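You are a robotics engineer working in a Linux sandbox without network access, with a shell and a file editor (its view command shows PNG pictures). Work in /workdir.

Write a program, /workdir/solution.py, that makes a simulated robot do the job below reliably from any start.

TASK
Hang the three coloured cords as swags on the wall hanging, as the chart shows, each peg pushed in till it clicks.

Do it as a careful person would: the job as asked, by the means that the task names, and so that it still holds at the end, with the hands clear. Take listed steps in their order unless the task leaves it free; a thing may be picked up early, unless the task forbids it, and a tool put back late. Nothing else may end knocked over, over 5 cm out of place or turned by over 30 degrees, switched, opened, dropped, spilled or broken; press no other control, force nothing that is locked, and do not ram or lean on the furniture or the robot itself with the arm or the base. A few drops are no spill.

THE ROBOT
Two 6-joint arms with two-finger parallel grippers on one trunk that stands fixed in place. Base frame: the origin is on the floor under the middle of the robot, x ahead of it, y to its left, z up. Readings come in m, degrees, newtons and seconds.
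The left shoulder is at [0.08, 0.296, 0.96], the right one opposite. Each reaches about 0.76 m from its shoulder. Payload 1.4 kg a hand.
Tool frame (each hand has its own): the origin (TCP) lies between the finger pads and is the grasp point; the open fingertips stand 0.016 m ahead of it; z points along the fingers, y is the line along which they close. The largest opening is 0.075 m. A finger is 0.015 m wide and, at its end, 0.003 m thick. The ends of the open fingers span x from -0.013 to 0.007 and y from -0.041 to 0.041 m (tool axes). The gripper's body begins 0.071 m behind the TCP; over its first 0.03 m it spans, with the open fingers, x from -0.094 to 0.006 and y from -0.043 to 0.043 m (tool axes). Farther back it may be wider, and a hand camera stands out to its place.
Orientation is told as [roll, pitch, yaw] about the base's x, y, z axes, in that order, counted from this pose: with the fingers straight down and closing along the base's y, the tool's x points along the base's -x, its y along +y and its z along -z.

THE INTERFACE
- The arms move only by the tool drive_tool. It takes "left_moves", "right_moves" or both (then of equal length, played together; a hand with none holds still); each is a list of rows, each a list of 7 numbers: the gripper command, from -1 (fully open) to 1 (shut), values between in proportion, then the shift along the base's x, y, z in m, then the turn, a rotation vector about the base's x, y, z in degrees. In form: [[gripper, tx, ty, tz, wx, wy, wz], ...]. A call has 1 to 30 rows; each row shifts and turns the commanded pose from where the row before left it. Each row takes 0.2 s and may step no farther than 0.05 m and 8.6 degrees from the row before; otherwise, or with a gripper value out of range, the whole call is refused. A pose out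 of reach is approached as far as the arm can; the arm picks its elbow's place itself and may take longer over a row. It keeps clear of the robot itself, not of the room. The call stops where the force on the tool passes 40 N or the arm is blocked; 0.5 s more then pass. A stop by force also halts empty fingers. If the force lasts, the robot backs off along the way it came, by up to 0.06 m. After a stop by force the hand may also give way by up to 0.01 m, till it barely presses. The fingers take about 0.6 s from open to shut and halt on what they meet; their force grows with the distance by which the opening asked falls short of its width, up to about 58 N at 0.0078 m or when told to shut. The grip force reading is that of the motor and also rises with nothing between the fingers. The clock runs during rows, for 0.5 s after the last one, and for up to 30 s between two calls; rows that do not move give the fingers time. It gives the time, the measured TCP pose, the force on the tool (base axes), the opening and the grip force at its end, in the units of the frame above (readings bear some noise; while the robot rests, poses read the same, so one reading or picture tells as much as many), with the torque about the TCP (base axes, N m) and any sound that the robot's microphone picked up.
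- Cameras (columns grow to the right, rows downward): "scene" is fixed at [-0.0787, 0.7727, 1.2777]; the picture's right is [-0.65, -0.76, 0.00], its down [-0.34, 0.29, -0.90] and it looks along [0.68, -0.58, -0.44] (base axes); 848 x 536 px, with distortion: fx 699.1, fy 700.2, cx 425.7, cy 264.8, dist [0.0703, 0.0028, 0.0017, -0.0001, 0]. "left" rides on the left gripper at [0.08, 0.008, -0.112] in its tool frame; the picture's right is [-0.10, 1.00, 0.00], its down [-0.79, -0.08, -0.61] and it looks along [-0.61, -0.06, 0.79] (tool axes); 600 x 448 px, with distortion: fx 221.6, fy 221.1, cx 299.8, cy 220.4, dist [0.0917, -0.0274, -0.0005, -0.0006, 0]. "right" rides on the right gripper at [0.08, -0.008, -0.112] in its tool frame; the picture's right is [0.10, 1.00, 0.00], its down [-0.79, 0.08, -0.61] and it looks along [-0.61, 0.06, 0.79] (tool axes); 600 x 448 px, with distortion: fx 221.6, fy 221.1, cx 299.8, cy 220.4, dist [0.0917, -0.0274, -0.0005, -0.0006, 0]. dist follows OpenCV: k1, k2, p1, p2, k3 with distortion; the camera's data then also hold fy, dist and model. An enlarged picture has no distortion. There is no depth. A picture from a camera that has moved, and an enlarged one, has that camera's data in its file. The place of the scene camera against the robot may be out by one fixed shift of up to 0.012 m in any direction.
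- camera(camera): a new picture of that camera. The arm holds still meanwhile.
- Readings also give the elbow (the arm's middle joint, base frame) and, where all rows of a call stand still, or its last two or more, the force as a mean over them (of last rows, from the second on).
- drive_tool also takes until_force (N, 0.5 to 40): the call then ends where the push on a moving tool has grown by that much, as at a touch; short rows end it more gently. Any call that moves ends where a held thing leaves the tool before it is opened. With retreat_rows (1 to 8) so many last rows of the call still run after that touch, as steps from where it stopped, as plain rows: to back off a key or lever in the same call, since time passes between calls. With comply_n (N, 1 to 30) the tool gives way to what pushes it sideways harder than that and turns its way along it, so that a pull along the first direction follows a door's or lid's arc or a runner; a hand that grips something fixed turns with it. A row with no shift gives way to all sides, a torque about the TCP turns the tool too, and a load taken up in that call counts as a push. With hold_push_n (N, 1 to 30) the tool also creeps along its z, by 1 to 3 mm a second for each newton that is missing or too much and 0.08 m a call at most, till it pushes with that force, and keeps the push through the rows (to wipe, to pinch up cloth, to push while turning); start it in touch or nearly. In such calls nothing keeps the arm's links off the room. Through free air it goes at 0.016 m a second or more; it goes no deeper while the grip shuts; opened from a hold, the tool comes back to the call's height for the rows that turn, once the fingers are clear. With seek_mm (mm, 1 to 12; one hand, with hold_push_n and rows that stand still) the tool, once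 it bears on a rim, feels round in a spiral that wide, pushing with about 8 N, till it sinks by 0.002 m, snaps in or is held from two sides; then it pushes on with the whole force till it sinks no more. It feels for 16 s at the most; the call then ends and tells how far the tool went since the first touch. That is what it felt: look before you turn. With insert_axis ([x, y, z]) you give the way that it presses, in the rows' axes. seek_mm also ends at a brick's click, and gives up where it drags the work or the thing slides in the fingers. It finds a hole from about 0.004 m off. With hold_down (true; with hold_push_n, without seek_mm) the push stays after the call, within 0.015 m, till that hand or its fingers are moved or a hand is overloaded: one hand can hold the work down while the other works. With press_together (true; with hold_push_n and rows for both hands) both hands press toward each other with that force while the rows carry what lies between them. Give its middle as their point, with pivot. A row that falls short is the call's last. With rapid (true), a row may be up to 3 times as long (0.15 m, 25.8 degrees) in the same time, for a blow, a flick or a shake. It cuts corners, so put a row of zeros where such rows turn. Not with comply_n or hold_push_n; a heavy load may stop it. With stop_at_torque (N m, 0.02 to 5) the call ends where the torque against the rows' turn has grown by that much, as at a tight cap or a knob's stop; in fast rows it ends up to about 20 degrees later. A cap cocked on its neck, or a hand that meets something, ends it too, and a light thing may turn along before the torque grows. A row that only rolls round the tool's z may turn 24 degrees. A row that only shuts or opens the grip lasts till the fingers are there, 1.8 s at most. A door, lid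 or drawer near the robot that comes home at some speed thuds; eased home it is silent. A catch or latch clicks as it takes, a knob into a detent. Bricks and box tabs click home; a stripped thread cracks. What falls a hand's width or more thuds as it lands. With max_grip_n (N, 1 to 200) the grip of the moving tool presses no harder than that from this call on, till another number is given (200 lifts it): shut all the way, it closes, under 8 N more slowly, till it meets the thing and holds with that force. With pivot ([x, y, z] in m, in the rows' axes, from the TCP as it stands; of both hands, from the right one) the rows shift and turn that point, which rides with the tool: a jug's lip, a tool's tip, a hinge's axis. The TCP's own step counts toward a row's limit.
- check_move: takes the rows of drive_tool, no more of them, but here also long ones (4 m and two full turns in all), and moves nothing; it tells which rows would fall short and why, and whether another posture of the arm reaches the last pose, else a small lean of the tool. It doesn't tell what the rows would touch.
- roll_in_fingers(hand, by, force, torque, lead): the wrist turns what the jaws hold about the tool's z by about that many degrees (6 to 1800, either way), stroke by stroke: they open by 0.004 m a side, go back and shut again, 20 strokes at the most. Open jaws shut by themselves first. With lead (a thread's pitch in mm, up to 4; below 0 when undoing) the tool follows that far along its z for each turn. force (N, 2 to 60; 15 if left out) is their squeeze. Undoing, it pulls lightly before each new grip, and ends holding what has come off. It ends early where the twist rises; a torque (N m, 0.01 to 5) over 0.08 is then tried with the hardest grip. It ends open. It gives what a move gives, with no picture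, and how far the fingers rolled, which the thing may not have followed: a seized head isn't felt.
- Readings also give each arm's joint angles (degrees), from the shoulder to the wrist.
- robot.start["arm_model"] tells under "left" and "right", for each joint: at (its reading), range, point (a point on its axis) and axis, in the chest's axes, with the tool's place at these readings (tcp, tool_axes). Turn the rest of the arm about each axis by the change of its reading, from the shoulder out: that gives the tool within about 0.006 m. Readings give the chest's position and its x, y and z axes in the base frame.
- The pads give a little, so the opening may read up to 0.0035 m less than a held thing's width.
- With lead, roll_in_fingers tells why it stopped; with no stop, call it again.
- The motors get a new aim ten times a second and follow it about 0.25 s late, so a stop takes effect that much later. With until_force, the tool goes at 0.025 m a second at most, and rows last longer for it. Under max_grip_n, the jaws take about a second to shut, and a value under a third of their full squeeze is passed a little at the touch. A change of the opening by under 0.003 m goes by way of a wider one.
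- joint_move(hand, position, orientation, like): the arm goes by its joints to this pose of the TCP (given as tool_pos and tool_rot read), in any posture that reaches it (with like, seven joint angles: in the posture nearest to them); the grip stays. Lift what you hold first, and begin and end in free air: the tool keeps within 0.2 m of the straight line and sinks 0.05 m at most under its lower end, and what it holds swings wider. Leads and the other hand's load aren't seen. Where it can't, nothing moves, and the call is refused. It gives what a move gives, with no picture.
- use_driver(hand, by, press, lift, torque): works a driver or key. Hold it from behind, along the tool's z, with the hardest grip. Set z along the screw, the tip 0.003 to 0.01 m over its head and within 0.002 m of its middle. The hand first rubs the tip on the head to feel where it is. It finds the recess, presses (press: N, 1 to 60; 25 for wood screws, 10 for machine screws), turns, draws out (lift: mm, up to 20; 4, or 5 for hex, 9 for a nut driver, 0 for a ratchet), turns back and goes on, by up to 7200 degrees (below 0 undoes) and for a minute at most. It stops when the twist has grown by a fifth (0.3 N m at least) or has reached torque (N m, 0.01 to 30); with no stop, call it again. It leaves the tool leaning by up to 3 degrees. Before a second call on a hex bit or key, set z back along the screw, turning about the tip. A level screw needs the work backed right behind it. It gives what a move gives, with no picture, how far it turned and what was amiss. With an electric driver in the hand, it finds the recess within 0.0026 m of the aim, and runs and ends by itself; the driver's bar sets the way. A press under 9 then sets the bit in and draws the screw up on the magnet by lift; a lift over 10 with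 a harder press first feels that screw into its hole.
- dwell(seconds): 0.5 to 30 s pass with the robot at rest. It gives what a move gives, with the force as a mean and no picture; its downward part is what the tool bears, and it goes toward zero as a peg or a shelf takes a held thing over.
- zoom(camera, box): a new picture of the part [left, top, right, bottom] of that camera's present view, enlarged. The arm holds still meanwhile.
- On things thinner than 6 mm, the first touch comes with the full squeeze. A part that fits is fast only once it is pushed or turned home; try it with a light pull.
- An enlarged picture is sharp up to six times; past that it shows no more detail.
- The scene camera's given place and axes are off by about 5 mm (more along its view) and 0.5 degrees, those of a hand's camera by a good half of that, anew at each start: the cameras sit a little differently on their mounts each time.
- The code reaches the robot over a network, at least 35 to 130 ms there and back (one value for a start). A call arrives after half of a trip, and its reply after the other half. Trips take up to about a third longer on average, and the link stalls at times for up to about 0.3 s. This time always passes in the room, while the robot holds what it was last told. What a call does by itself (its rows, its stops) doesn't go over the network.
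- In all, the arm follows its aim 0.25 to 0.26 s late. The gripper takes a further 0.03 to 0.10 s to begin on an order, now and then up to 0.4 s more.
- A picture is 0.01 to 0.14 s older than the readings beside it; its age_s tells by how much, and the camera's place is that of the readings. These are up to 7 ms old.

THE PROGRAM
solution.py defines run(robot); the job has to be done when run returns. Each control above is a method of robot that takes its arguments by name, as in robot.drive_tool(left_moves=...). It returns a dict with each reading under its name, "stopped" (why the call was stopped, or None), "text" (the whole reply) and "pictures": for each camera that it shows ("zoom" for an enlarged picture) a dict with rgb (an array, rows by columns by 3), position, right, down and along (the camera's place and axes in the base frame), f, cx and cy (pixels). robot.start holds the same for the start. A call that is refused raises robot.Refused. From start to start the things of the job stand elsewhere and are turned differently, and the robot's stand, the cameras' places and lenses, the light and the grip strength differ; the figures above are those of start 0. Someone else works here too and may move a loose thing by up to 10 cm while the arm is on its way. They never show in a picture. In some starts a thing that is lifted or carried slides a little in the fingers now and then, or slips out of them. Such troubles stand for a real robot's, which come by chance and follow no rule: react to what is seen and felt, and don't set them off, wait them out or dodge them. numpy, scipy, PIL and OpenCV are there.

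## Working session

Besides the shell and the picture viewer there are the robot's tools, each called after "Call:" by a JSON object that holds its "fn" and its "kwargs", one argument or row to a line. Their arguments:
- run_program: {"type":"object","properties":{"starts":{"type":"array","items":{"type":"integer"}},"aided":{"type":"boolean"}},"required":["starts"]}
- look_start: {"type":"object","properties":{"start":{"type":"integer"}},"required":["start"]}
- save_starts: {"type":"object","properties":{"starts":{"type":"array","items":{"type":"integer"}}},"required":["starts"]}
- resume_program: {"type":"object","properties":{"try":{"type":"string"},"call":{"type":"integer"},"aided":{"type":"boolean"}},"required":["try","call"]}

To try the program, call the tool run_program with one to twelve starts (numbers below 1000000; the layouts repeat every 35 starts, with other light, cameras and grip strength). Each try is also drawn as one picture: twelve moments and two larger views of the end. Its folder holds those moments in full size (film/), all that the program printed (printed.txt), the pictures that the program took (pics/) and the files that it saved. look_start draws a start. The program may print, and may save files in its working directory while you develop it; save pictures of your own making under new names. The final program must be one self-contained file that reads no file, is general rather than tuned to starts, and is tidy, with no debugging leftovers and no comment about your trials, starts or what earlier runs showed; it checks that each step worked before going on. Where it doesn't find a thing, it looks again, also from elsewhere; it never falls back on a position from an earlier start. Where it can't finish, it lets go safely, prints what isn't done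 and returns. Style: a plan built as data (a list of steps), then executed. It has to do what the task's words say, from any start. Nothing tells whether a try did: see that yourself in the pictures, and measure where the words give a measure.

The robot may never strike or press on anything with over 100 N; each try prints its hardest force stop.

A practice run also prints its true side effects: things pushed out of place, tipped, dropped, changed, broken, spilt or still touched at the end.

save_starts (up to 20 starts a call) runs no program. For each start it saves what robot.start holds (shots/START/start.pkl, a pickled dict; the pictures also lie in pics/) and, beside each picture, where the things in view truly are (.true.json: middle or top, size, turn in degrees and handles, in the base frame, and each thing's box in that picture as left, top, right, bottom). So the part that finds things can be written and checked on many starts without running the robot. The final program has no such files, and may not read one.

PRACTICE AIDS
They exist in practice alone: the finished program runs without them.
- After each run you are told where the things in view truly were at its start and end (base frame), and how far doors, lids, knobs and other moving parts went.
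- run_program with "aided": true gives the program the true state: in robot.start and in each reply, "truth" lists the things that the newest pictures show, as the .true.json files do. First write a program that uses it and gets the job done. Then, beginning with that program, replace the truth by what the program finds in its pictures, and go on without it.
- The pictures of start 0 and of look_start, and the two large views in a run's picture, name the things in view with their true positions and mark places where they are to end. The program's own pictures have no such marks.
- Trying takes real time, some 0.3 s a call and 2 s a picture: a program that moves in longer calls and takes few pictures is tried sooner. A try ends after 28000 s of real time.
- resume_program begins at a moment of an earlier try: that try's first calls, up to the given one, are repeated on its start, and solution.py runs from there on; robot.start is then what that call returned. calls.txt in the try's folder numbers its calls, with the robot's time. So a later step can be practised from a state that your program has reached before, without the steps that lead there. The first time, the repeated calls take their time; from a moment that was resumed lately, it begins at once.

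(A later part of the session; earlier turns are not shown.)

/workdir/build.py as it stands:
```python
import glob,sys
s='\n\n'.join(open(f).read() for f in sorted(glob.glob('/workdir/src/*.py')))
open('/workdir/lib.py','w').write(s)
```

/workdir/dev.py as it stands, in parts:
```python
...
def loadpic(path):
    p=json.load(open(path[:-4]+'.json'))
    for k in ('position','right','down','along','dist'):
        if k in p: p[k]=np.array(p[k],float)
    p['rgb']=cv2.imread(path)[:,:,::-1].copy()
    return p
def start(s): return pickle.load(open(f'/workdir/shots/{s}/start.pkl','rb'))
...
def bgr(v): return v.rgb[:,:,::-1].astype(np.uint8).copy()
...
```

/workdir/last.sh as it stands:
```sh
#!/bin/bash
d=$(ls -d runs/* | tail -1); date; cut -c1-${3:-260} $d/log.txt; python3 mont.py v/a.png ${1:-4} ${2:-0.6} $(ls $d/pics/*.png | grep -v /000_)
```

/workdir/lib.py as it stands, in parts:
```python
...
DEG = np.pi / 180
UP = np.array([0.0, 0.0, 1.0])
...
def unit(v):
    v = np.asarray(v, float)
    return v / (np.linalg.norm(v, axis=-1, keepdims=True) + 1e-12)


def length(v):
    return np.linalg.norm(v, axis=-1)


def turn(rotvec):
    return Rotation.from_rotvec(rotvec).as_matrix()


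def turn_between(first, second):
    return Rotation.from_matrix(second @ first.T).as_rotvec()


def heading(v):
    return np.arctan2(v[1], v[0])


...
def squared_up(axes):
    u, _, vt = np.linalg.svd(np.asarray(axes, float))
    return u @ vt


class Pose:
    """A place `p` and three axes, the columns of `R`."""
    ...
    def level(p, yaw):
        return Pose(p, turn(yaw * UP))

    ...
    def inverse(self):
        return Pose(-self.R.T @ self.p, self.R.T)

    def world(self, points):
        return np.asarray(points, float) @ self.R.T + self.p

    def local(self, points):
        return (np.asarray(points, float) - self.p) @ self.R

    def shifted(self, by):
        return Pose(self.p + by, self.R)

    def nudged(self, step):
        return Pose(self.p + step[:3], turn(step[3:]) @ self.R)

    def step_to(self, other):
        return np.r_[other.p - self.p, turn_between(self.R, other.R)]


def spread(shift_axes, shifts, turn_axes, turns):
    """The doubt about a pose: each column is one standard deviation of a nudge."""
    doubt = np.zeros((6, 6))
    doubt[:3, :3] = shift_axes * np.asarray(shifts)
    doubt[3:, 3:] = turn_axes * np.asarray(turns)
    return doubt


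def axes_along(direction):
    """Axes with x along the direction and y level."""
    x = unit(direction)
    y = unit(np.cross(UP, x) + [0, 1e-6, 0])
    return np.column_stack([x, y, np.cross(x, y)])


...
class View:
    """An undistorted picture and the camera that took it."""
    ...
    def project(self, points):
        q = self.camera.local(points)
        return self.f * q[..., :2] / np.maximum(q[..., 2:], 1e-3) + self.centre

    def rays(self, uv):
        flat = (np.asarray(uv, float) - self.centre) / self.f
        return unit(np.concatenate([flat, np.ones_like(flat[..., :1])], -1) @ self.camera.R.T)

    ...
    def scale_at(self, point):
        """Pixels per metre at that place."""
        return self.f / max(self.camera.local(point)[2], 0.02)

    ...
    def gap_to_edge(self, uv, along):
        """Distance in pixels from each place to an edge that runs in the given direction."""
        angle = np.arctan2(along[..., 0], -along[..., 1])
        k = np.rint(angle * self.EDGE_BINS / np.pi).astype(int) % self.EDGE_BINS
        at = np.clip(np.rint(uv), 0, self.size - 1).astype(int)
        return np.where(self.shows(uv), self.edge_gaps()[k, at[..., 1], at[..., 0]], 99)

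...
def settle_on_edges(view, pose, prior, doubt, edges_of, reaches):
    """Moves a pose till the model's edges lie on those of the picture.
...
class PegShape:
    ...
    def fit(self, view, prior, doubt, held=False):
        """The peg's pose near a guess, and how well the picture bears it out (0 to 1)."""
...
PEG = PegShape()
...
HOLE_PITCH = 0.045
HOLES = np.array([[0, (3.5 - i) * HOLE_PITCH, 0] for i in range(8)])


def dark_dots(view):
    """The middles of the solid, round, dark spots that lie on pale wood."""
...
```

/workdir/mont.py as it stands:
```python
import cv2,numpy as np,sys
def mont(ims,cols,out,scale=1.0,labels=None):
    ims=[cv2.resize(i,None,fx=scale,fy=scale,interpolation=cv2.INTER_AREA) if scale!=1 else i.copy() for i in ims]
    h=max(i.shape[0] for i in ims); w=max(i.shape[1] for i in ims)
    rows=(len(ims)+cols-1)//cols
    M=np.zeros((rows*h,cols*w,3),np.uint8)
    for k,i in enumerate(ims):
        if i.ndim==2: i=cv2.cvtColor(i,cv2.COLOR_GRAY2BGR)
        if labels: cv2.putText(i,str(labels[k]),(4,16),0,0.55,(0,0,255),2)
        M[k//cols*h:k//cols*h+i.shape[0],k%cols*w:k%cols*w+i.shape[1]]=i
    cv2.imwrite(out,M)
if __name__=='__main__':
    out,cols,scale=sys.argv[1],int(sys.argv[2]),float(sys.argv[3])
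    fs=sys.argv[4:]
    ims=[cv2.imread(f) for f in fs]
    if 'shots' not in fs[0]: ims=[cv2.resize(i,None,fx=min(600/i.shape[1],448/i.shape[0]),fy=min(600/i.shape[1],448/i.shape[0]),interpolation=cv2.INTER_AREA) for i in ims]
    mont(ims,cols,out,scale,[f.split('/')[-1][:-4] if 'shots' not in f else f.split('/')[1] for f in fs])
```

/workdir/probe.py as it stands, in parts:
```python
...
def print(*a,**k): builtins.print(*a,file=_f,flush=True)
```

View /workdir/v/a.png

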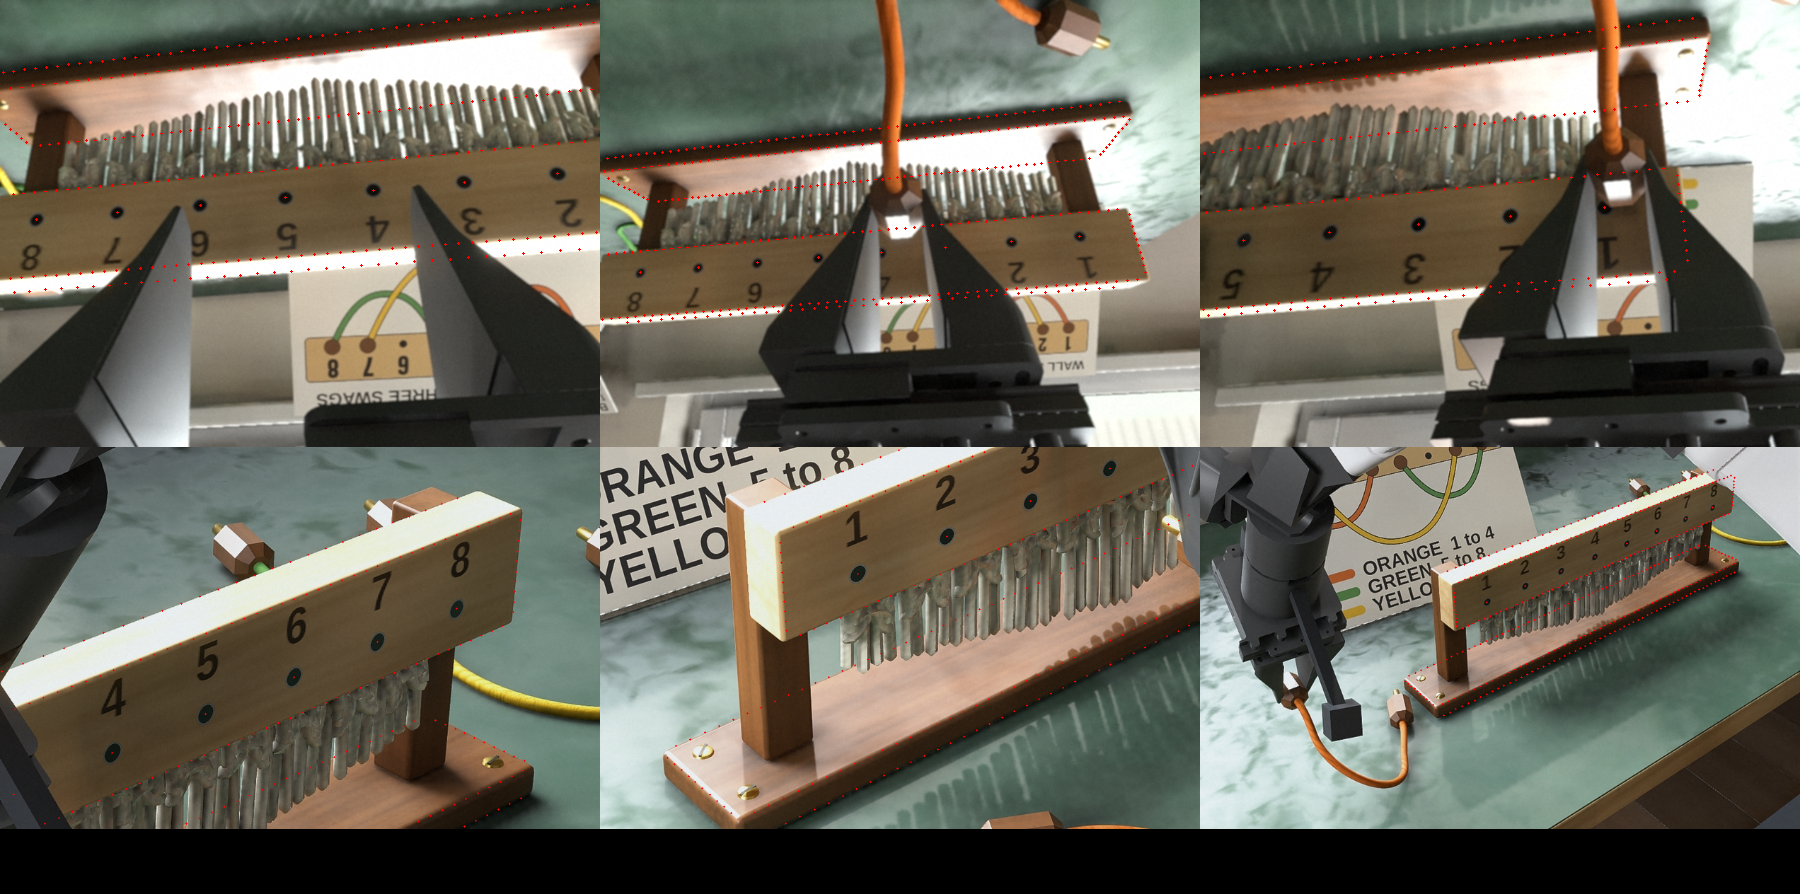

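```bash
cd /workdir; cat > t4.py <<'E'
from dev import *
from lib import *
def mount(st,h):
    tool=Pose(st[h+'_tool_pos'],Rotation.from_euler('xyz',st[h+'_tool_rot'],degrees=True).as_matrix()@np.diag([-1.,1,-1]))
    return tool.inverse()@View(st['pictures'][h]).camera
M=[mount(start(s),'left') for s in range(35)]; m=Pose(np.mean([a.p for a in M],0),squared_up(np.mean([a.R for a in M],0))); print(m.p,np.std([a.p for a in M],0))
ims=[]
for f,w in (('005_start0/pics/007',.049),('004_start0/pics/003',.075)):
    v=View(loadpic(f'runs/{f}_zoom.png')); v.camera=m; im=bgr(v)
    g=(v.soft[...,1]<150)&(v.brown<.1)
    for c in cv2.findContours(g.astype(np.uint8),cv2.RETR_EXTERNAL,cv2.CHAIN_APPROX_NONE)[0]:
        if cv2.contourArea(c)<6000: continue
        P=cv2.approxPolyDP(c,1.5,True)[:,0]; top=P[P[:,1].argmin()]; sg=np.sign(top[0]-300)
        for u in P:
            if length(u-top)<170 and abs(u[0]-300)>85:
                d=v.rays(u); a=m.p+d*(sg*w/2-m.p[1])/d[1]; b=m.p+d*(.005-m.p[0])/d[0]
                print(u,'on pad plane',(a*1000).round(1),'on x=5',((b-[0,sg*w/2,0])*1000).round(1)); cv2.circle(im,tuple(u.tolist()),2,(0,0,255),-1)
        print()
    ims.append(im)
mont(ims,2,'v/a.png')
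E
python3 t4.py
```

```text
[ 0.0802  0.008  -0.1114] [0.0007 0.0007 0.0002]
[143 211] on pad plane [  8.3 -24.5  14.1] on x=5 [ 5.  -1.5 19.8]
[131 209] on pad plane [ 12.7 -24.5   7.3] on x=5 [ 5.  -3.7 20.9]
[127 212] on pad plane [ 13.7 -24.5   4.7] on x=5 [ 5.  -4.3 20. ]
[ 88 274] on pad plane [ 19.3 -24.5 -19.6] on x=5 [ 5.  -7.6  1.9]
[ 80 282] on pad plane [ 20.6 -24.5 -23.1] on x=5 [ 5.  -8.5 -0.1]
[ 66 288] on pad plane [ 23.2 -24.5 -28.1] on x=5 [  5.  -10.4  -1.4]
[ 56 289] on pad plane [ 25.2 -24.5 -31. ] on x=5 [  5.  -11.9  -1.5]
[ 50 293] on pad plane [ 26.1 -24.5 -33. ] on x=5 [  5.  -12.7  -2.4]
[ 42 290] on pad plane [ 27.8 -24.5 -34.7] on x=5 [  5.  -14.1  -1.5]
[ 32 293] on pad plane [ 29.3 -24.5 -37.4] on x=5 [  5.  -15.5  -2. ]
[ 13 293] on pad plane [ 32.4 -24.5 -41.6] on x=5 [  5.  -18.6  -1.6]
[ 12 291] on pad plane [ 32.7 -24.5 -41.6] on x=5 [  5.  -18.9  -1.1]
[ 20 286] on pad plane [ 31.8 -24.5 -39.6] on x=5 [  5.  -18.    0.1]
[ 10 285] on pad plane [ 33.3 -24.5 -41.6] on x=5 [  5.  -19.7   0.6]
[  5 279] on pad plane [ 34.5 -24.5 -42.2] on x=5 [  5.  -20.9   2.4]
[  0 278] on pad plane [ 35.2 -24.5 -43.1] on x=5 [  5.  -21.8   2.8]
[ 47 325] on pad plane [ 24.4 -24.5 -36.5] on x=5 [  5.  -11.3 -10.5]
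[160 314] on pad plane [ -9.2 -24.5   9.3] on x=5 [ 5.   5.2 -9.9]
[165 312] on pad plane [-11.5 -24.5  12.8] on x=5 [ 5.   5.9 -9.5]
[212 309] on pad plane [-43.2 -24.5  55.5] on x=5 [ 5.  12.7 -9.7]
[207 307] on pad plane [-38.6 -24.5  50.1] on x=5 [ 5.  11.9 -9.1]
[209 304] on pad plane [-40.  -24.5  53.1] on x=5 [ 5.  12.2 -8.4]
[210 292] on pad plane [-39.4 -24.5  57.1] on x=5 [ 5.  12.1 -5.5]
[190 294] on pad plane [-24.3 -24.5  35.6] on x=5 [ 5.   9.1 -5.6]
[177 292] on pad plane [-16.  -24.5  24.9] on x=5 [ 5.   7.1 -4.8]
[167 294] on pad plane [-10.7 -24.5  17.1] on x=5 [ 5.   5.6 -5.1]
[159 290] on pad plane [ -6.4 -24.5  12.3] on x=5 [ 5.   4.3 -3.9]
[153 244] on pad plane [  1.  -24.5  15.5] on x=5 [5.  1.7 9. ]

[520 275] on pad plane [ 29.3  24.5 -40.9] on x=5 [ 5.   7.8 -7.4]
[456 182] on pad plane [15.5 24.5  2.2] on x=5 [ 5.   2.7 20.6]
[450 181] on pad plane [12.2 24.5  8.5] on x=5 [ 5.   1.7 21.1]
[441 187] on pad plane [ 5.  24.5 19.3] on x=5 [ 5.   0.  19.4]
[442 245] on pad plane [-5.6 24.5 17.9] on x=5 [ 5. -2.  2.]
[448 301] on pad plane [-11.7  24.5   9.8] on x=5 [  5.   -3.  -12.1]
[447 309] on pad plane [-14.3  24.5  11. ] on x=5 [  5.   -3.4 -13.9]
[436 309] on pad plane [-26.3  24.5  26.9] on x=5 [  5.   -4.8 -13.8]
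[424 313] on pad plane [-44.8  24.5  49.7] on x=5 [  5.   -6.6 -14.4]
[431 315] on pad plane [-34.5  24.5  35.6] on x=5 [  5.   -5.7 -15. ]
[446 313] on pad plane [-16.1  24.5  12.3] on x=5 [  5.   -3.6 -14.8]
[448 315] on pad plane [-14.6  24.5   9.7] on x=5 [  5.   -3.4 -15.3]

[126 279] on pad plane [  7.1 -37.5  16.4] on x=5 [ 5.  -1.3 20.1]
[118 276] on pad plane [ 10.4 -37.5  12.2] on x=5 [ 5.  -3.5 21.8]
[111 278] on pad plane [ 12.5 -37.5   8. ] on x=5 [ 5.  -5.  21.1]
[ 87 308] on pad plane [ 15.7 -37.5  -8.1] on x=5 [ 5.  -7.6  9.1]
[ 33 309] on pad plane [ 27.9 -37.5 -26.6] on x=5 [  5.  -20.   10.5]
[ 29 307] on pad plane [ 28.9 -37.5 -27.5] on x=5 [  5.  -21.2  11.5]
[ 27 311] on pad plane [ 28.8 -37.5 -28.5] on x=5 [  5.  -21.1   9.9]
[ 20 309] on pad plane [ 30.3 -37.5 -30.1] on x=5 [  5. -23.  11.]
[  6 311] on pad plane [ 32.4 -37.5 -33.8] on x=5 [  5.  -26.1  10.6]
[  0 307] on pad plane [ 33.7 -37.5 -34.8] on x=5 [  5.  -28.1  12.5]
[  0 337] on pad plane [ 30.8 -37.5 -37.8] on x=5 [  5.  -23.8   0.7]
[ 72 329] on pad plane [ 17.2 -37.5 -16.8] on x=5 [ 5.  -8.8  1.5]
[ 74 331] on pad plane [ 16.4 -37.5 -16.3] on x=5 [ 5.  -8.1  0.7]
[ 60 355] on pad plane [ 17.2 -37.5 -24.1] on x=5 [ 5.  -8.8 -7.3]
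[136 361] on pad plane [ -9.  -37.5   7.5] on x=5 [  5.    7.1 -11.2]
[139 355] on pad plane [ -9.5 -37.5  10.4] on x=5 [ 5.   7.4 -9.3]
[137 356] on pad plane [ -8.7 -37.5   9. ] on x=5 [ 5.   7.  -9.6]
[135 352] on pad plane [ -7.2 -37.5   8.5] on x=5 [ 5.   6.4 -8.2]
[135 337] on pad plane [ -5.1 -37.5  11.3] on x=5 [ 5.   5.4 -3.2]
[139 322] on pad plane [ -4.6 -37.5  16.6] on x=5 [5.  5.2 2.1]
[154 320] on pad plane [-11.7 -37.5  27.6] on x=5 [5.  8.3 2.4]
[160 324] on pad plane [-15.6 -37.5  31.4] on x=5 [5.  9.8 0.7]
[184 403] on pad plane [-45.  -37.5  33.6] on x=5 [  5.   18.2 -24.3]
[184 365] on pad plane [-38.6 -37.5  43.1] on x=5 [  5.   16.7 -13.5]
[181 361] on pad plane [-35.6 -37.5  41.2] on x=5 [  5.   15.9 -12.2]
[178 342] on pad plane [-30.1 -37.5  43.1] on x=5 [ 5.  14.5 -6.1]
[151 302] on pad plane [ -7.3 -37.5  29.1] on x=5 [5.  6.4 9.4]
[142 295] on pad plane [ -1.9 -37.5  23.9] on x=5 [ 5.   3.8 12.6]
[133 295] on pad plane [  2.  -37.5  17.9] on x=5 [ 5.   1.8 12.9]
[130 292] on pad plane [  3.6 -37.5  16.5] on x=5 [ 5.   0.8 14.2]

[473 247] on pad plane [ 9.6 37.5 13. ] on x=5 [ 5.   1.9 21.1]
[467 251] on pad plane [ 5.8 37.5 18.3] on x=5 [ 5.   0.3 19.6]
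[465 296] on pad plane [-5.3 37.5 17.5] on x=5 [ 5.  -3.6  1.9]
[474 375] on pad plane [-17.5  37.5   3.9] on x=5 [  5.   -6.8 -22.6]
[533 382] on pad plane [ 10.6  37.5 -31.9] on x=5 [  5.    2.3 -25.5]
[531 371] on pad plane [ 11.5  37.5 -30.3] on x=5 [  5.    2.8 -22.7]
[525 366] on pad plane [ 10.1  37.5 -27.4] on x=5 [  5.    2.2 -21.2]
[523 356] on pad plane [ 11.   37.5 -25.8] on x=5 [  5.    2.5 -18.5]
[529 353] on pad plane [ 13.5  37.5 -28.4] on x=5 [  5.    3.8 -17.8]
[529 351] on pad plane [ 13.8  37.5 -28.2] on x=5 [  5.    3.9 -17.2]
[523 345] on pad plane [ 12.7  37.5 -25.2] on x=5 [  5.    3.4 -15.3]
[527 344] on pad plane [ 14.2  37.5 -26.9] on x=5 [  5.    4.1 -15.1]
[531 347] on pad plane [ 15.1  37.5 -28.9] on x=5 [  5.    4.6 -16.1]
[528 340] on pad plane [ 15.1  37.5 -27.1] on x=5 [  5.    4.6 -14. ]
[534 334] on pad plane [ 17.9  37.5 -29.3] on x=5 [  5.    6.1 -12.4]
[537 337] on pad plane [ 18.4  37.5 -30.7] on x=5 [  5.    6.4 -13.3]
[533 344] on pad plane [ 16.1  37.5 -29.5] on x=5 [  5.    5.1 -15.3]
[537 345] on pad plane [ 17.2  37.5 -31.2] on x=5 [  5.    5.7 -15.7]
[536 343] on pad plane [ 17.2  37.5 -30.7] on x=5 [  5.    5.7 -15.1]
[543 340] on pad plane [ 19.7  37.5 -33.3] on x=5 [  5.    7.1 -14.3]
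[542 337] on pad plane [ 19.8  37.5 -32.7] on x=5 [  5.    7.2 -13.4]
[546 334] on pad plane [ 21.3  37.5 -34.1] on x=5 [  5.    8.2 -12.6]
[555 340] on pad plane [ 22.9  37.5 -37.6] on x=5 [  5.    9.2 -14.6]
[551 344] on pad plane [ 21.3  37.5 -36.4] on x=5 [  5.    8.2 -15.7]
[547 341] on pad plane [ 20.6  37.5 -34.8] on x=5 [  5.    7.7 -14.7]
[546 347] on pad plane [ 19.6  37.5 -34.8] on x=5 [  5.    7.1 -16.4]
[541 351] on pad plane [ 17.6  37.5 -33.2] on x=5 [  5.    5.9 -17.4]
[547 354] on pad plane [ 18.9  37.5 -35.6] on x=5 [  5.    6.7 -18.4]
[550 348] on pad plane [ 20.5  37.5 -36.3] on x=5 [  5.    7.7 -16.8]
[552 360] on pad plane [ 19.5  37.5 -37.7] on x=5 [  5.    7.  -20.2]
[555 359] on pad plane [ 20.4  37.5 -38.7] on x=5 [  5.    7.6 -19.9]
[559 364] on pad plane [ 20.8  37.5 -40.3] on x=5 [  5.    7.9 -21.4]
[562 364] on pad plane [ 21.6  37.5 -41.3] on x=5 [  5.    8.3 -21.4]
[564 371] on pad plane [ 21.2  37.5 -42.3] on x=5 [  5.    8.1 -23.3]
[564 367] on pad plane [ 21.7  37.5 -42.1] on x=5 [  5.    8.4 -22.3]
[569 369] on pad plane [ 22.7  37.5 -43.7] on x=5 [  5.    9.1 -22.9]
[569 365] on pad plane [ 23.2  37.5 -43.5] on x=5 [  5.    9.4 -21.8]
[565 363] on pad plane [ 22.4  37.5 -42.1] on x=5 [  5.    8.9 -21.2]
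[567 360] on pad plane [ 23.3  37.5 -42.6] on x=5 [  5.    9.5 -20.5]
[564 356] on pad plane [ 23.1  37.5 -41.4] on x=5 [  5.    9.3 -19.3]
[555 354] on pad plane [ 21.1  37.5 -38.4] on x=5 [  5.    8.  -18.6]
[561 353] on pad plane [ 22.7  37.5 -40.3] on x=5 [  5.    9.1 -18.4]
[564 349] on pad plane [ 23.9  37.5 -41. ] on x=5 [  5.    9.9 -17.4]
[566 350] on pad plane [ 24.3  37.5 -41.7] on x=5 [  5.   10.2 -17.7]
[565 353] on pad plane [ 23.7  37.5 -41.6] on x=5 [  5.    9.7 -18.5]
[569 350] on pad plane [ 25.   37.5 -42.6] on x=5 [  5.   10.7 -17.8]
[572 352] on pad plane [ 25.4  37.5 -43.6] on x=5 [  5.   11.  -18.4]
[568 358] on pad plane [ 23.8  37.5 -42.8] on x=5 [  5.    9.8 -19.9]
[575 356] on pad plane [ 25.6  37.5 -44.7] on x=5 [  5.   11.1 -19.5]
[577 359] on pad plane [ 25.7  37.5 -45.4] on x=5 [  5.   11.2 -20.4]
[575 365] on pad plane [ 24.5  37.5 -45.2] on x=5 [  5.   10.3 -21.9]
[581 365] on pad plane [ 25.9  37.5 -46.8] on x=5 [  5.   11.3 -22.1]
[582 370] on pad plane [ 25.5  37.5 -47.4] on x=5 [  5.   11.  -23.4]
[587 370] on pad plane [ 26.6  37.5 -48.7] on x=5 [  5.   11.8 -23.5]
[590 367] on pad plane [ 27.5  37.5 -49.3] on x=5 [  5.   12.6 -22.8]
[541 320] on pad plane [ 21.8  37.5 -31.3] on x=5 [ 5.   8.5 -8.2]
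[483 251] on pad plane [13.3 37.5  4.6] on x=5 [ 5.   3.7 19. ]
[478 247] on pad plane [11.9 37.5  8.8] on x=5 [ 5.   3.  20.9]
```

View /workdir/v/a.png

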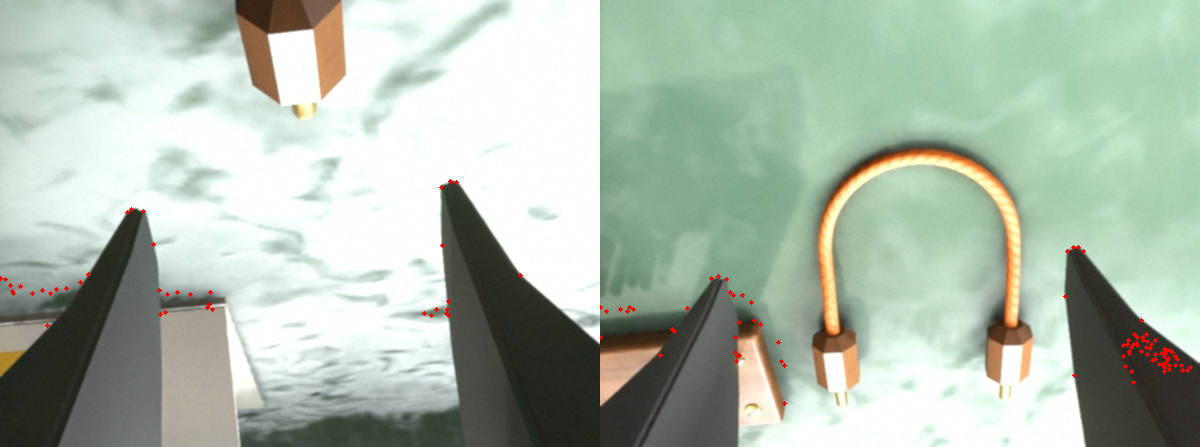

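```bash
cd /workdir; cat > src/g_arm.py <<'E'
# ---------------------------------------------------------------- arms

FINGERS_DOWN = np.diag([-1.0, 1.0, -1.0])
FULL_OPENING = 0.075


class Setback(Exception):
    """A step did not work out."""


def hand_axes(yaw, pitch):
    """The tool's axes with its camera behind it and its fingers leaning forward by `pitch`."""
    return turn(yaw * UP) @ turn([0, -pitch, 0]) @ FINGERS_DOWN


class Chain:
    """The kinematics of one arm."""

    def __init__(self, model, chest):
        self.moving = [i for i, axis in enumerate(model["axis"]) if length(axis) > 0.5]
        self.rest = np.radians(model["at"])[self.moving]
        self.low, self.high = np.radians(model["range"])[self.moving].T
        self.points = chest.world(model["point"])[self.moving]
        self.axes = unit(np.array(model["axis"])[self.moving] @ chest.R.T)
        self.tool = chest @ Pose(model["tcp"], squared_up(np.transpose(model["tool_axes"])))
        self.span = length(np.diff(self.points[1:4], axis=0)).sum()

    def state(self, joints):
        """The tool's pose, the Jacobian and a point on each joint."""
        R, t, points, axes = np.eye(3), np.zeros(3), [], []
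        for point, axis, angle in zip(self.points, self.axes, joints - self.rest):
            points.append(R @ point + t)
            axes.append(R @ axis)
            spin = cv2.Rodrigues(axis * angle)[0]
            R, t = R @ spin, t + R @ (point - spin @ point)
        pose = Pose(t, R) @ self.tool
        return pose, np.hstack([np.cross(axes, pose.p - points), axes]).T, np.array(points)

    def pose(self, joints):
        return self.state(joints)[0]

    def solve(self, pose, seed=None, spare=0.0):
        """Joint angles for the pose, or None. `spare` is reach that has to be left over."""
        if seed is None:
            seed = np.array([0, 35, 85, 40, 90, 0]) * DEG
            seed[0] = self.axes[0, 2] * heading(pose.world([-0.044, 0, -0.166]) - self.points[0])
        joints, room = seed, 8 * spare
        for _ in range(40):
            now, jacobian, points = self.state(joints)
            miss = now.step_to(pose)
            if np.abs(miss).max() < 2e-5:
                return joints if length(points[3] - points[1]) < self.span - spare else None
            step = np.linalg.solve(jacobian.T @ jacobian + 1e-5 * np.eye(6), jacobian.T @ miss)
            joints = np.clip(joints + step * min(1, 0.5 / np.abs(step).max()), self.low + room, self.high - room)
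        return None
E
python3 build.py; cat > t5.py <<'E'
from dev import *
from lib import *
for s in range(35):
    st=start(s); ch={h:Chain(st['arm_model'][h],Pose(st['chest position'])) for h in ('left','right')}
    T={}
    for c in ['scene','left','right']:
        for t in json.load(open(f'shots/{s}/pics/000_{c}.true.json'))['things']:
            if 'peg' in t['name']: T[(t['name'][0],tuple(t['centre']))]=t
    o=[]
    for (c,p),t in sorted(T.items()):
        y=(t['yaw']+90)*DEG; h='left' if c=='o' or s==10 else 'right'; pg=Pose.level(p,y)
        r=[next((b for b in range(0,200,5) if ch[h].solve(Pose(pg.world([-.012-b*1e-3,0,.006]),hand_axes(y,pt*DEG)),spare=.006) is not None),999) for pt in (40,46)]
        if r[0]: o.append(f'{c}{r}')
    if o: print(s,*o)
print(ch['left'].span)
E
python3 t5.py
```

```text
0 g[60, 35] g[145, 120]
4 g[15, 0]
10 g[999, 999] y[999, 999]
11 g[15, 0]
13 g[5, 0]
27 g[90, 70] g[60, 35]
28 g[40, 20] g[60, 40]
29 g[20, 0]
33 g[5, 0] g[35, 15]
34 g[50, 30]
0.5163022214300987
```

```bash
cd /workdir; cat >> src/g_arm.py <<'E'


class Arm:
    """One arm with its gripper and camera.

    `joints` and `aim` are read and commanded joint angles; adding `bias` gives the true ones.
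    """
    STIFFNESS = np.array([80.0, 80, 80, 11, 11, 11])
    PLAY = np.array([0.18, 0.28, 0.15, 0.18, 0.2, 0.2]) * DEG

    def __init__(self, robot, side):
        start = robot.start
        self.robot, self.side = robot, side
        self.chain = Chain(start["arm_model"][side], Pose(start["chest position"], np.transpose(start["chest axes"])))
        self.bias = np.zeros(6)
        self.clicks = 0
        self._read(start)
        self.aim = self.joints.copy()
        self.opening = self.width
        self.lens = View(start["pictures"][side])
        self.given_mount = self.chain.pose(self.joints).inverse() @ self.lens.camera
        self.mount = self.given_mount

    @property
    def pose(self):
        return self.chain.pose(self.joints + self.bias)

    def _read(self, reply):
        self.joints = np.radians(reply[self.side + "_joint angles"])[self.chain.moving]
        axes = Rotation.from_euler("xyz", reply[self.side + "_tool_rot"], degrees=True).as_matrix() @ FINGERS_DOWN
        self._read_pose(Pose(reply[self.side + "_tool_pos"], axes))
        self.width = reply[self.side + "_gripper_width"]
        self.force = np.array(reply[self.side + "_force"])
        self.clicks += "click" in reply["text"].lower()

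    def _read_pose(self, pose):
        finer = self.chain.solve(pose, self.joints)
        if finer is not None and np.abs(finer - self.joints).max() < 3 * DEG:
            self.joints = finer

    def joints_for(self, pose, seed=None):
        true = self.chain.solve(pose, self.joints + self.bias if seed is None else seed + self.bias)
        if true is None:
            true = self.chain.solve(pose)
        if true is None:
            raise Setback(f"the {self.side} arm cannot reach {np.round(pose.p, 2)}")
        return true - self.bias

    def reaches(self, *poses, spare=0.005):
        return all(self.chain.solve(pose, spare=spare) is not None for pose in poses)

    def send(self, aims, **options):
        """Plays joint aims, one a row. Returns why the robot stopped early, or None."""
        rows, last = [], self.chain.pose(self.aim)
        grip = float(np.clip(1 - 2 * self.opening / FULL_OPENING, -1, 1))
        for aim in aims:
            pose = self.chain.pose(aim)
            step = last.step_to(pose)
            parts = int(max(length(step[:3]) / 0.049, length(step[3:]) / (8.4 * DEG))) + 1
            rows += [[grip, *(step[:3] / parts).tolist(), *(step[3:] / parts / DEG).tolist()]] * parts
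            last = pose
        for first in range(0, len(rows), 30):
            reply = self.robot.drive_tool(**{self.side + "_moves": rows[first:first + 30]}, **options)
            self._read(reply)
            if reply["stopped"]:
                self.aim = self.joints.copy()
                return reply["stopped"]
        self.aim = np.array(aims[-1])
        return None

    def glide(self, *poses, speed=0.2, easing=2):
        """Goes through the poses on straight lines, easing in and out over so many rows."""
        way = [self.chain.pose(self.aim + self.bias), *poses]
        steps = [a.step_to(b) for a, b in zip(way, way[1:])]
        rows = np.array([max(length(s[:3]), 0.33 * length(s[3:])) / (0.2 * speed) for s in steps]) + 1e-6
        ends = np.cumsum(rows)
        aims = [self.aim]
        for at in np.linspace(0, ends[-1], int(np.ceil(ends[-1])) + 1)[1:]:
            leg = min(int(np.searchsorted(ends, at)), len(steps) - 1)
            aims.append(self.joints_for(way[leg].nudged(steps[leg] * (1 - (ends[leg] - at) / rows[leg])), aims[-1]))
        aims = np.array(aims[:1] * (easing - 1) + aims[1:] + aims[-1:] * easing)
        stopped = self.send([aims[i:i + easing].mean(0) for i in range(len(aims) - easing + 1)])
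        if stopped:
            raise Setback(stopped)

    def settle(self, pose, point=(0, 0, 0), within=0.0007, rounds=4):
        """Works against the joints' friction till that point of the tool is where the pose puts it."""
        goal = self.joints_for(pose)
        for _ in range(rounds):
            if length(self.pose.world(point) - pose.world(point)) < within:
                return
            miss = goal - self.joints
            way = np.sign(miss)
            lead = way * np.clip(way * (self.aim - self.joints), self.PLAY, 2 * DEG)
            aim = np.where(np.abs(miss) > 0.04 * DEG, goal + lead, self.aim)
            self.send([(self.aim + aim) / 2, aim, aim])

    def press(self, pose, force, rows=3):
        """Aims the soft joints so that the tool, held at that pose, pushes with just that force."""
        goal = self.joints_for(pose)
        torques = self.chain.state(goal + self.bias)[1][:3].T @ force
        aim = goal + torques / self.STIFFNESS
        return self.send([*np.linspace(self.aim, aim, rows + 1)[1:], aim])

    def set_opening(self, opening):
        self.opening = opening
        self.send([self.aim])

    def look(self, at, zoom):
        """An enlarged picture of the hand's camera, as near as may be around that place."""
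        self.lens.camera = self.pose @ self.mount
        half = self.lens.size / 2 / zoom
        middle = np.clip(self.lens.project(at), half, self.lens.size - half)
        box = np.rint(np.r_[middle - half, middle + half]).astype(int).tolist()
        view = View(self.robot.zoom(camera=self.side, box=box)["pictures"]["zoom"])
        self._read_pose(Pose(view.camera.p, view.camera.R) @ self.given_mount.inverse())
        view.camera = self.pose @ self.mount
        return view
E
cat > src/f_fingers.py <<'E'
# ---------------------------------------------------------------- the fingers in their own camera

# The outline of a finger's end in tool axes, with y counted outward from its pad.
FINGER_OUTLINE = 1e-3 * np.array([(-17.5, 0, 2.5), (-5, 0, 15.5), (6.5, 0, 16.5), (7.5, 0.5, 16.5),
                                  (7.5, 3, 16.5), (5, 8.4, -7)])


def fit_fingers(view, tool, width):
    """Where the picture puts the tool, and the share of the fingers' outline that was found."""
    dots = [(a + (b - a) * t, unit(b - a)) for a, b in zip(FINGER_OUTLINE, FINGER_OUTLINE[1:])
            for t in np.linspace(0.1, 0.9, 3 + int(length(b - a) / 0.0015))]
    points, tangents = (np.array(column) for column in zip(*dots))
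    points = points + [0, width / 2, 0]
    points, tangents = (np.concatenate([a, a * [1, -1, 1]]) for a in (points, tangents))
    along = view.project(tool.world(points + 1e-4 * tangents)) - view.project(tool.world(points))
    sight = axes_along(tool.p - view.camera.p)

    def found(shifts, slack):
        uv = view.project(tool.world(points) + shifts[:, None])
        return np.mean(1 / (1 + (view.gap_to_edge(uv, np.broadcast_to(along, uv.shape)) / slack) ** 2), axis=1)

    shifts = 1e-3 * np.mgrid[-12:12.1:3, -11:11.1:0.7, -11:11.1:0.7].reshape(3, -1).T @ sight.T
    doubt = spread(sight, (0.005,) * 3, sight, (0.4 * DEG, 0.01 * DEG, 0.01 * DEG))
    tool = settle_on_edges(view, tool.shifted(shifts[np.argmax(found(shifts, 3))]), tool, doubt,
                           lambda _: (points, tangents), (5, 4, 3, 3))
    return tool, float(found(np.zeros((1, 3)), 2)[0])
E
python3 - <<'E'
s=open('src/e_stand.py').read()
s=s.replace('''for i in range(8)])
''','''for i in range(8)])
BAR_TOP, BAR_BOTTOM, BAR_END = 0.0321, -0.0166, 0.1925
FOOT_TOP, TABLE, FOOT_END, FOOT_DEPTH = -0.0928, -0.1058, 0.2187, 0.06
''',1)
s+='''

def fit_stand(view, prior, slack=0.018):
    """The hanging's pose near a guess and the numbers of the holes seen, or None and nothing."""
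    dots = dark_dots(view)
    expected = view.project(prior.world(HOLES))
    scales = np.array([view.scale_at(p) for p in prior.world(HOLES)])
    doubt = spread(prior.R, (slack,) * 3, prior.R, (3 * DEG, 2.5 * DEG, 3 * DEG))

    def through(numbers, marks):
        def misses(z):
            return np.r_[2 * (view.project(prior.nudged(doubt @ z).world(HOLES[numbers])) - marks).ravel(), z]
        solved = least_squares(misses, np.zeros(6), max_nfev=12)
        return prior.nudged(doubt @ solved.x), solved.cost

    def paired(places, within):
        gaps = length(places[:, None] - dots)
        numbers = np.flatnonzero(gaps.min(1) < np.maximum(within * scales, 1.2))
        return numbers, dots[gaps.argmin(1)[numbers]]

    trials = []
    for hole, dot in np.argwhere(length(expected[:, None] - dots) < slack * scales[:, None]):
        numbers, marks = paired(expected + (dots[dot] - expected[hole]) * scales[:, None] / scales[hole], 0.007)
        for within in (0.003, 0.001, 0.0006):
            if len(numbers) >= 3:
                numbers, marks = paired(view.project(through(numbers, marks)[0].world(HOLES)), within)
        if len(numbers) >= 3:
            pose, cost = through(numbers, marks)
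            trials.append((3 * len(numbers) - cost, pose, numbers, marks))
    if not trials:
        return None, []
    _, pose, numbers, marks = max(trials, key=lambda trial: trial[0])

    # The holes leave the lean about their row open; the long edges of bar and foot settle it.
    ys = np.linspace(-BAR_END, BAR_END, 60)
    edges = np.array([(0, y, z) for z in (FOOT_TOP, TABLE, BAR_TOP, BAR_BOTTOM) for y in ys])
    leans = np.linspace(-8, 8, 81) * DEG
    tried = [pose @ Pose((0, 0, 0), turn([0, lean, 0])) for lean in leans]
    uv = np.array([view.project(one.world(edges)) for one in tried])
    along = np.array([view.project(one.world(edges + [0, 1e-3, 0])) for one in tried]) - uv
    found = np.sum(1 / (1 + (view.gap_to_edge(uv, along) / 1.5) ** 2), axis=1)
    return tried[int(np.argmax(ndimage.gaussian_filter1d(found, 1.5) - 0.3 * (leans / DEG) ** 2))], numbers + 1
'''
open('src/e_stand.py','w').write(s)
E
cat > trace.py <<'E'
"""development only: logs"""
import numpy as np, builtins, pickle, os, time
np.set_printoptions(precision=4,suppress=True,linewidth=200)
_f=open('log.txt','a')
def log(*a): builtins.print(*a,file=_f,flush=True)
def mm(v): return np.round(np.asarray(v)*1000,1).tolist()
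def dg(v): return np.round(np.degrees(v),1).tolist()
class Spy:
    def __init__(s,r): s.r=r; s.start=r.start; s.Refused=r.Refused; s.n=0; s.truth=r.start.get('truth',[]); s.clock=0
    def __getattr__(s,k):
        def f(**a):
            s.n+=1; r=getattr(s.r,k)(**a); s.clock=r.get('clock',s.clock)
            if k in('zoom','camera'): s.truth=r.get('truth',[])
            else:
                ex=[l for l in r['text'].split('\n') if not l.startswith(('left_','right_','chest','clock','left joints','right joints'))]
                if ex: log('   !!',s.n,k,ex)
            return r
        return f
    def pegs(s,c): return [(t['centre'],t['yaw']+90,t['tilt']) for t in s.truth if t['name']==c+' cord peg']
E
mv trace.py spy.py
python3 build.py; cat > solution.py <<'E'
import sys; sys.path.insert(0,'/workdir')
from lib import *
from spy import *
def run(robot):
    robot=Spy(robot); a=Arm(robot,'left'); S=Pose.level([.52,.213,.818],0); R=hand_axes(0,40*DEG)
    a.glide(Pose([.42,.21,.90],hand_axes(0,25*DEG)))
    S,n=fit_stand(a.look(S.p,1.5),S); log('stand',S.p,dg(turn_between(np.eye(3),S.R)),n)
    a.opening=.045
    peg=Pose.level([.55,.543,.73],-4*DEG); G=np.array([-.012,0,.003])
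    a.glide(Pose([.44,.5,.88],R),Pose(peg.world(G)+.055*UP,hand_axes(peg.yaw,40*DEG)))
    v=a.look(peg.p+.025*UP,3)
    t,q=fit_fingers(v,a.pose,a.width); log('fingers',mm(a.pose.local(t.p)),q); a.mount=t.inverse()@v.camera; v.camera=a.pose@a.mount
    peg,q=PEG.fit(v,peg,spread(axes_along(peg.p-v.camera.p),(.008,.006,.006),peg.R,(10*DEG,4*DEG,8*DEG))); log('peg',peg.p,dg(turn_between(np.eye(3),peg.R)),q)
    g=Pose(Pose.level(peg.p,peg.yaw).world(G),hand_axes(peg.yaw,40*DEG))
    a.glide(g.shifted(.012*UP),speed=.08); a.settle(g.shifted(.008*UP),within=.0015,rounds=2); a.press(g,np.array([0,0,-2.]));log('down',mm(a.pose.p-g.p),a.force)
    a.set_opening(0); log('grip',a.width,mm(a.pose.p-g.p))
    def inhand(prior):
        p=a.pose@prior; v=a.look(p.p,6); p,q=PEG.fit(v,p,spread(p.R,(.004,.0015,.003),p.R,(3*DEG,6*DEG,2*DEG)),True); h=a.pose.inverse()@p
        log('held',mm(h.inverse().p),dg(turn_between(R.T,h.R)),round(q,2),robot.pegs('orange')); return h
    h=inhand(Pose(G,R).inverse())
    a.glide(Pose([.5,.53,.99],R),speed=.1,easing=5); robot.camera(camera='scene');log(a.pose.p,robot.pegs('orange'))
    a.glide(Pose([.5,.33,.99],R),speed=.1,easing=5); robot.camera(camera='scene');log(a.pose.p,robot.pegs('orange'))
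    hole=S@Pose(HOLES[3])
    def goal(d): return hole@Pose([d-PEG.TIP,0,0])@h.inverse()
    def tip(): return hole.local((a.pose@h).world([PEG.TIP,0,0]))
    def show(t): log(t,robot.n,'tip',mm(tip()),dg(turn_between(hole.R,(a.pose@h).R)),a.force)
    a.glide(Pose([.5,.33,.94],R),Pose([.44,.27,.87],R),goal(-.012),speed=.07,easing=3); robot.camera(camera='scene')
    h=inhand(h)
    for d in (-.006,-.003):
        S,n=fit_stand(a.look(hole.p-.02*UP,1.6),S); hole=S@Pose(HOLES[3]); log('stand',S.p,dg(turn_between(np.eye(3),S.R)),n); show('seen')
        for i in range(3): a.settle(goal(d),h.world([PEG.TIP,0,0]),rounds=1); show(' settle')
    for F in (1.5,3,5,7,9,12,15,18,22):
        a.press(goal(tip()[0]+.002),F*hole.R[:,0]); show(F)
        if a.clicks or (F>4 and tip()[0]<.001): break
    a.press(goal(tip()[0]),np.zeros(3)); show('relax'); inhand(h); robot.zoom(camera='scene',box=[330,230,530,355])
E
```

```text
(no output)
```

Call:
{"fn": "run_program", "kwargs": {
  "starts": [0],
  "aided": true
}}

```text
start 0: the program ran to its end; ended at 48 s after 36 calls; force stops 0; side effects: swag orange a is still touched; picture: runs/009_start0/film.png
truly, at the start (base frame, m): orange swag cord middle [0.477, 0.506, 0.725]; orange cord peg middle [0.55, 0.543, 0.73], turned -94.0 degrees; orange cord peg middle [0.544, 0.459, 0.73], turned -94.0 degrees; green cord peg middle [0.751, -0.062, 0.73], turned -108.0 degrees; green cord peg middle [0.725, -0.141, 0.73], turned -109.0 degrees; yellow swag cord middle [0.566, -0.117, 0.724]; yellow cord peg middle [0.635, -0.201, 0.73], turned -103.0 degrees; brown kit mailer left front ear middle [0.423, -0.466, 0.721], turned to -0.0 degrees (shut 90.0, open 0.0); brown kit mailer front wall middle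 [0.422, -0.58, 0.721], turned to 0.0 degrees (shut 90.0, open 0.0); brown kit mailer left wall top middle [0.505, -0.425, 0.721], turned to 0.0 degrees (shut 90.0, open 0.0); brown kit mailer left inner wall middle [0.505, -0.393, 0.721], turned to 0.0 degrees (shut 90.0, open 0.0); brown kit mailer left outer wall middle [0.505, -0.457, 0.721], turned to -0.0 degrees (shut 90.0, open 0.0); brown kit mailer middle [0.505, -0.58, 0.721], turned -90.0 degrees; brown kit mailer left back ear middle [0.587, -0.466, 0.721], turned to 0.0 degrees (shut 90.0, open 0.0); bead tin middle [0.585, -0.31, 0.73], turned -90.0 degrees; brown kit mailer right front ear middle [0.423, -0.694, 0.721], turned to -0.0 degrees (shut 90.0, open 0.0)
truly, at the end (base frame, m): orange swag cord middle [0.423, 0.235, 0.778]; orange cord peg middle [0.507, 0.232, 0.825], turned -90.0 degrees; orange cord peg middle [0.432, 0.306, 0.73], turned 165.0 degrees; green cord peg middle [0.725, -0.141, 0.73], turned -109.0 degrees; yellow swag cord middle [0.566, -0.117, 0.724]; yellow cord peg middle [0.635, -0.201, 0.73], turned -103.0 degrees; swag chart middle [0.765, 0.322, 0.822], turned -96.0 degrees; brown kit mailer left front ear middle [0.423, -0.466, 0.721], turned to -0.0 degrees (shut 90.0, open 0.0); brown kit mailer front wall middle [0.422, -0.58, 0.721], turned to 0.0 degrees (shut 90.0, open 0.0); brown kit mailer left wall top middle [0.505, -0.425, 0.721], turned to 0.0 degrees (shut 90.0, open 0.0); brown kit mailer left inner wall middle [0.505, -0.393, 0.721], turned to 0.0 degrees (shut 90.0, open 0.0); brown kit mailer left outer wall middle [0.505, -0.457, 0.721], turned to -0.0 degrees (shut 90.0, open 0.0); brown kit mailer middle [0.505, -0.58, 0.721], turned -90.0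 degrees; brown kit mailer left back ear middle [0.587, -0.466, 0.721], turned to 0.0 degrees (shut 90.0, open 0.0); bead tin middle [0.585, -0.31, 0.73], turned -90.0 degrees; brown kit mailer right front ear middle [0.423, -0.694, 0.721], turned to -0.0 degrees (shut 90.0, open 0.0)
truly, parts that move: brown kit mailer left front ear turns from 90 (shut) to 0 (open) degrees: -0 at the start, -0 to -0 on the way, -0 at the end; brown kit mailer front wall turns from 90 (shut) to 0 (open) degrees: 0 at the start, 0 to 0 on the way, 0 at the end; brown kit mailer left wall top turns from 90 (shut) to 0 (open) degrees: 0 at the start, 0 to 0 on the way, 0 at the end; brown kit mailer left inner wall turns from 90 (shut) to 0 (open) degrees: 0 at the start, 0 to 0 on the way, 0 at the end; brown kit mailer left outer wall turns from 90 (shut) to 0 (open) degrees: -0 at the start, -0 to -0 on the way, -0 at the end; brown kit mailer left back ear turns from 90 (shut) to 0 (open) degrees: 0 at the start, 0 to 0 on the way, 0 at the end; brown kit mailer right front ear turns from 90 (shut) to 0 (open) degrees: -0 at the start, -0 to -0 on the way, -0 at the end; brown kit mailer back wall turns from 90 (shut) to 0 (open) degrees: -0 at the start, -0 to -0 on the way, -0 at the end
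```

```bash
cd /workdir; ./last.sh 4 0.7
```

```text
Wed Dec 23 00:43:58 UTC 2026
stand [0.5173 0.2116 0.8122] [-0.0, 1.6, 1.0] [1 2 3 4 5 6 7 8]
fingers [-0.8, -0.1, 0.1] 0.8165766596794128
peg [0.5531 0.538  0.7229] [-2.3, 1.1, -3.3] 0.7242330773504555
down [-0.2, 0.2, 6.6] [-2.1 -0.6  4.7]
grip 0.0202 [0.2, -3.7, 6.2]
held [-10.3, 0.0, 8.1] [-0.7, 1.1, 1.0] 0.67 [([0.55, 0.536, 0.731], -5.0, 91), ([0.544, 0.459, 0.73], -4.0, 90)]
[0.4997 0.5283 0.9841] [([0.507, 0.531, 0.982], -2.0, 90), ([0.452, 0.526, 0.764], 206.0, 8)]
[0.4995 0.3317 0.9864] [([0.507, 0.333, 0.986], -1.0, 90), ([0.454, 0.318, 0.769], 208.0, 10)]
held [-10.1, 0.0, 7.9] [-0.5, 0.9, 0.8] 0.68 [([0.477, 0.236, 0.822], 0.0, 90), ([0.432, 0.306, 0.73], 223.0, 90)]
stand [0.5208 0.2094 0.8146] [-0.8, 1.6, 1.0] [1 2 3 5 6 7]
seen 17 tip [-18.1, 4.3, -2.1] [0.8, 0.1, -0.0] [-1.1  0.8  0.5]
 settle 18 tip [-5.9, 1.4, -0.6] [0.1, 0.2, 0.4] [-1.1  0.6 -0.3]
 settle 19 tip [-7.2, -0.8, -1.0] [-0.2, 0.0, -0.1] [ 1.  -0.3 -1. ]
 settle 20 tip [-6.3, 1.8, -0.8] [0.2, -0.0, 0.1] [ 0.3 -0.1 -0.7]
stand [0.5207 0.2113 0.8148] [-0.8, 1.4, 1.2] [2 3 5 6 7]
seen 21 tip [-6.1, 0.1, -1.3] [0.1, 0.2, -0.1] [ 0.3 -0.1 -0.7]
 settle 22 tip [-4.3, 0.4, -1.1] [0.1, 0.2, -0.1] [-1.8  0.4 -0.2]
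 settle 23 tip [-2.7, -0.2, 0.7] [-0.1, -0.1, 0.2] [-0.1  0.4  0.4]
 settle 24 tip [-2.4, -0.3, 0.4] [-0.1, -0.3, 0.1] [0.2 0.2 0.9]
1.5 25 tip [-0.5, 0.3, 2.2] [-0.1, -0.3, 0.1] [-0.9  0.4 -1.7]
3 26 tip [2.2, 0.2, 2.4] [0.0, -0.4, 0.3] [-2.5  0.6 -2.2]
5 27 tip [5.7, 0.4, 2.7] [-0.0, -0.7, 0.2] [-2.3 -0.3 -1.4]
7 28 tip [9.3, 0.3, 3.2] [-0.0, -0.6, 0.2] [-3.4 -0.1 -1. ]
   !! 29 drive_tool ['heard: snap']
9 29 tip [13.0, 0.3, 3.5] [0.1, -0.7, 0.1] [-6.  -0.3 -1.9]
12 30 tip [15.2, 0.4, 4.0] [-0.1, -0.8, 0.2] [-12.1  -0.8  -3.2]
15 31 tip [15.8, 0.3, 4.5] [-0.1, -0.5, 0.3] [-13.   -0.5  -2.9]
   !! 32 drive_tool ['stops so far: 1', 'stopped in row 4 (left hand): the arm was blocked; the commanded pose is now the measured one']
18 32 tip [12.1, -0.5, 2.3] [0.0, 1.0, -0.2] [ 0.3 -0.8 -1.6]
   !! 33 drive_tool ['stops so far: 2', 'stopped in row 7 (left hand): the arm was blocked; the commanded pose is now the measured one']
22 33 tip [11.9, -0.5, 2.3] [-0.1, 1.1, -0.1] [ 0.4 -0.7 -3.1]
   !! 34 drive_tool ['stops so far: 2']
relax 34 tip [12.5, -0.7, 2.0] [-0.1, -0.3, 0.0] [-4.6  0.3  3.9]
held [-9.8, -0.0, 7.9] [-1.1, 1.3, 0.5] 0.68 [([0.507, 0.232, 0.825], 0.0, 90), ([0.432, 0.306, 0.73], 255.0, 90)]
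```

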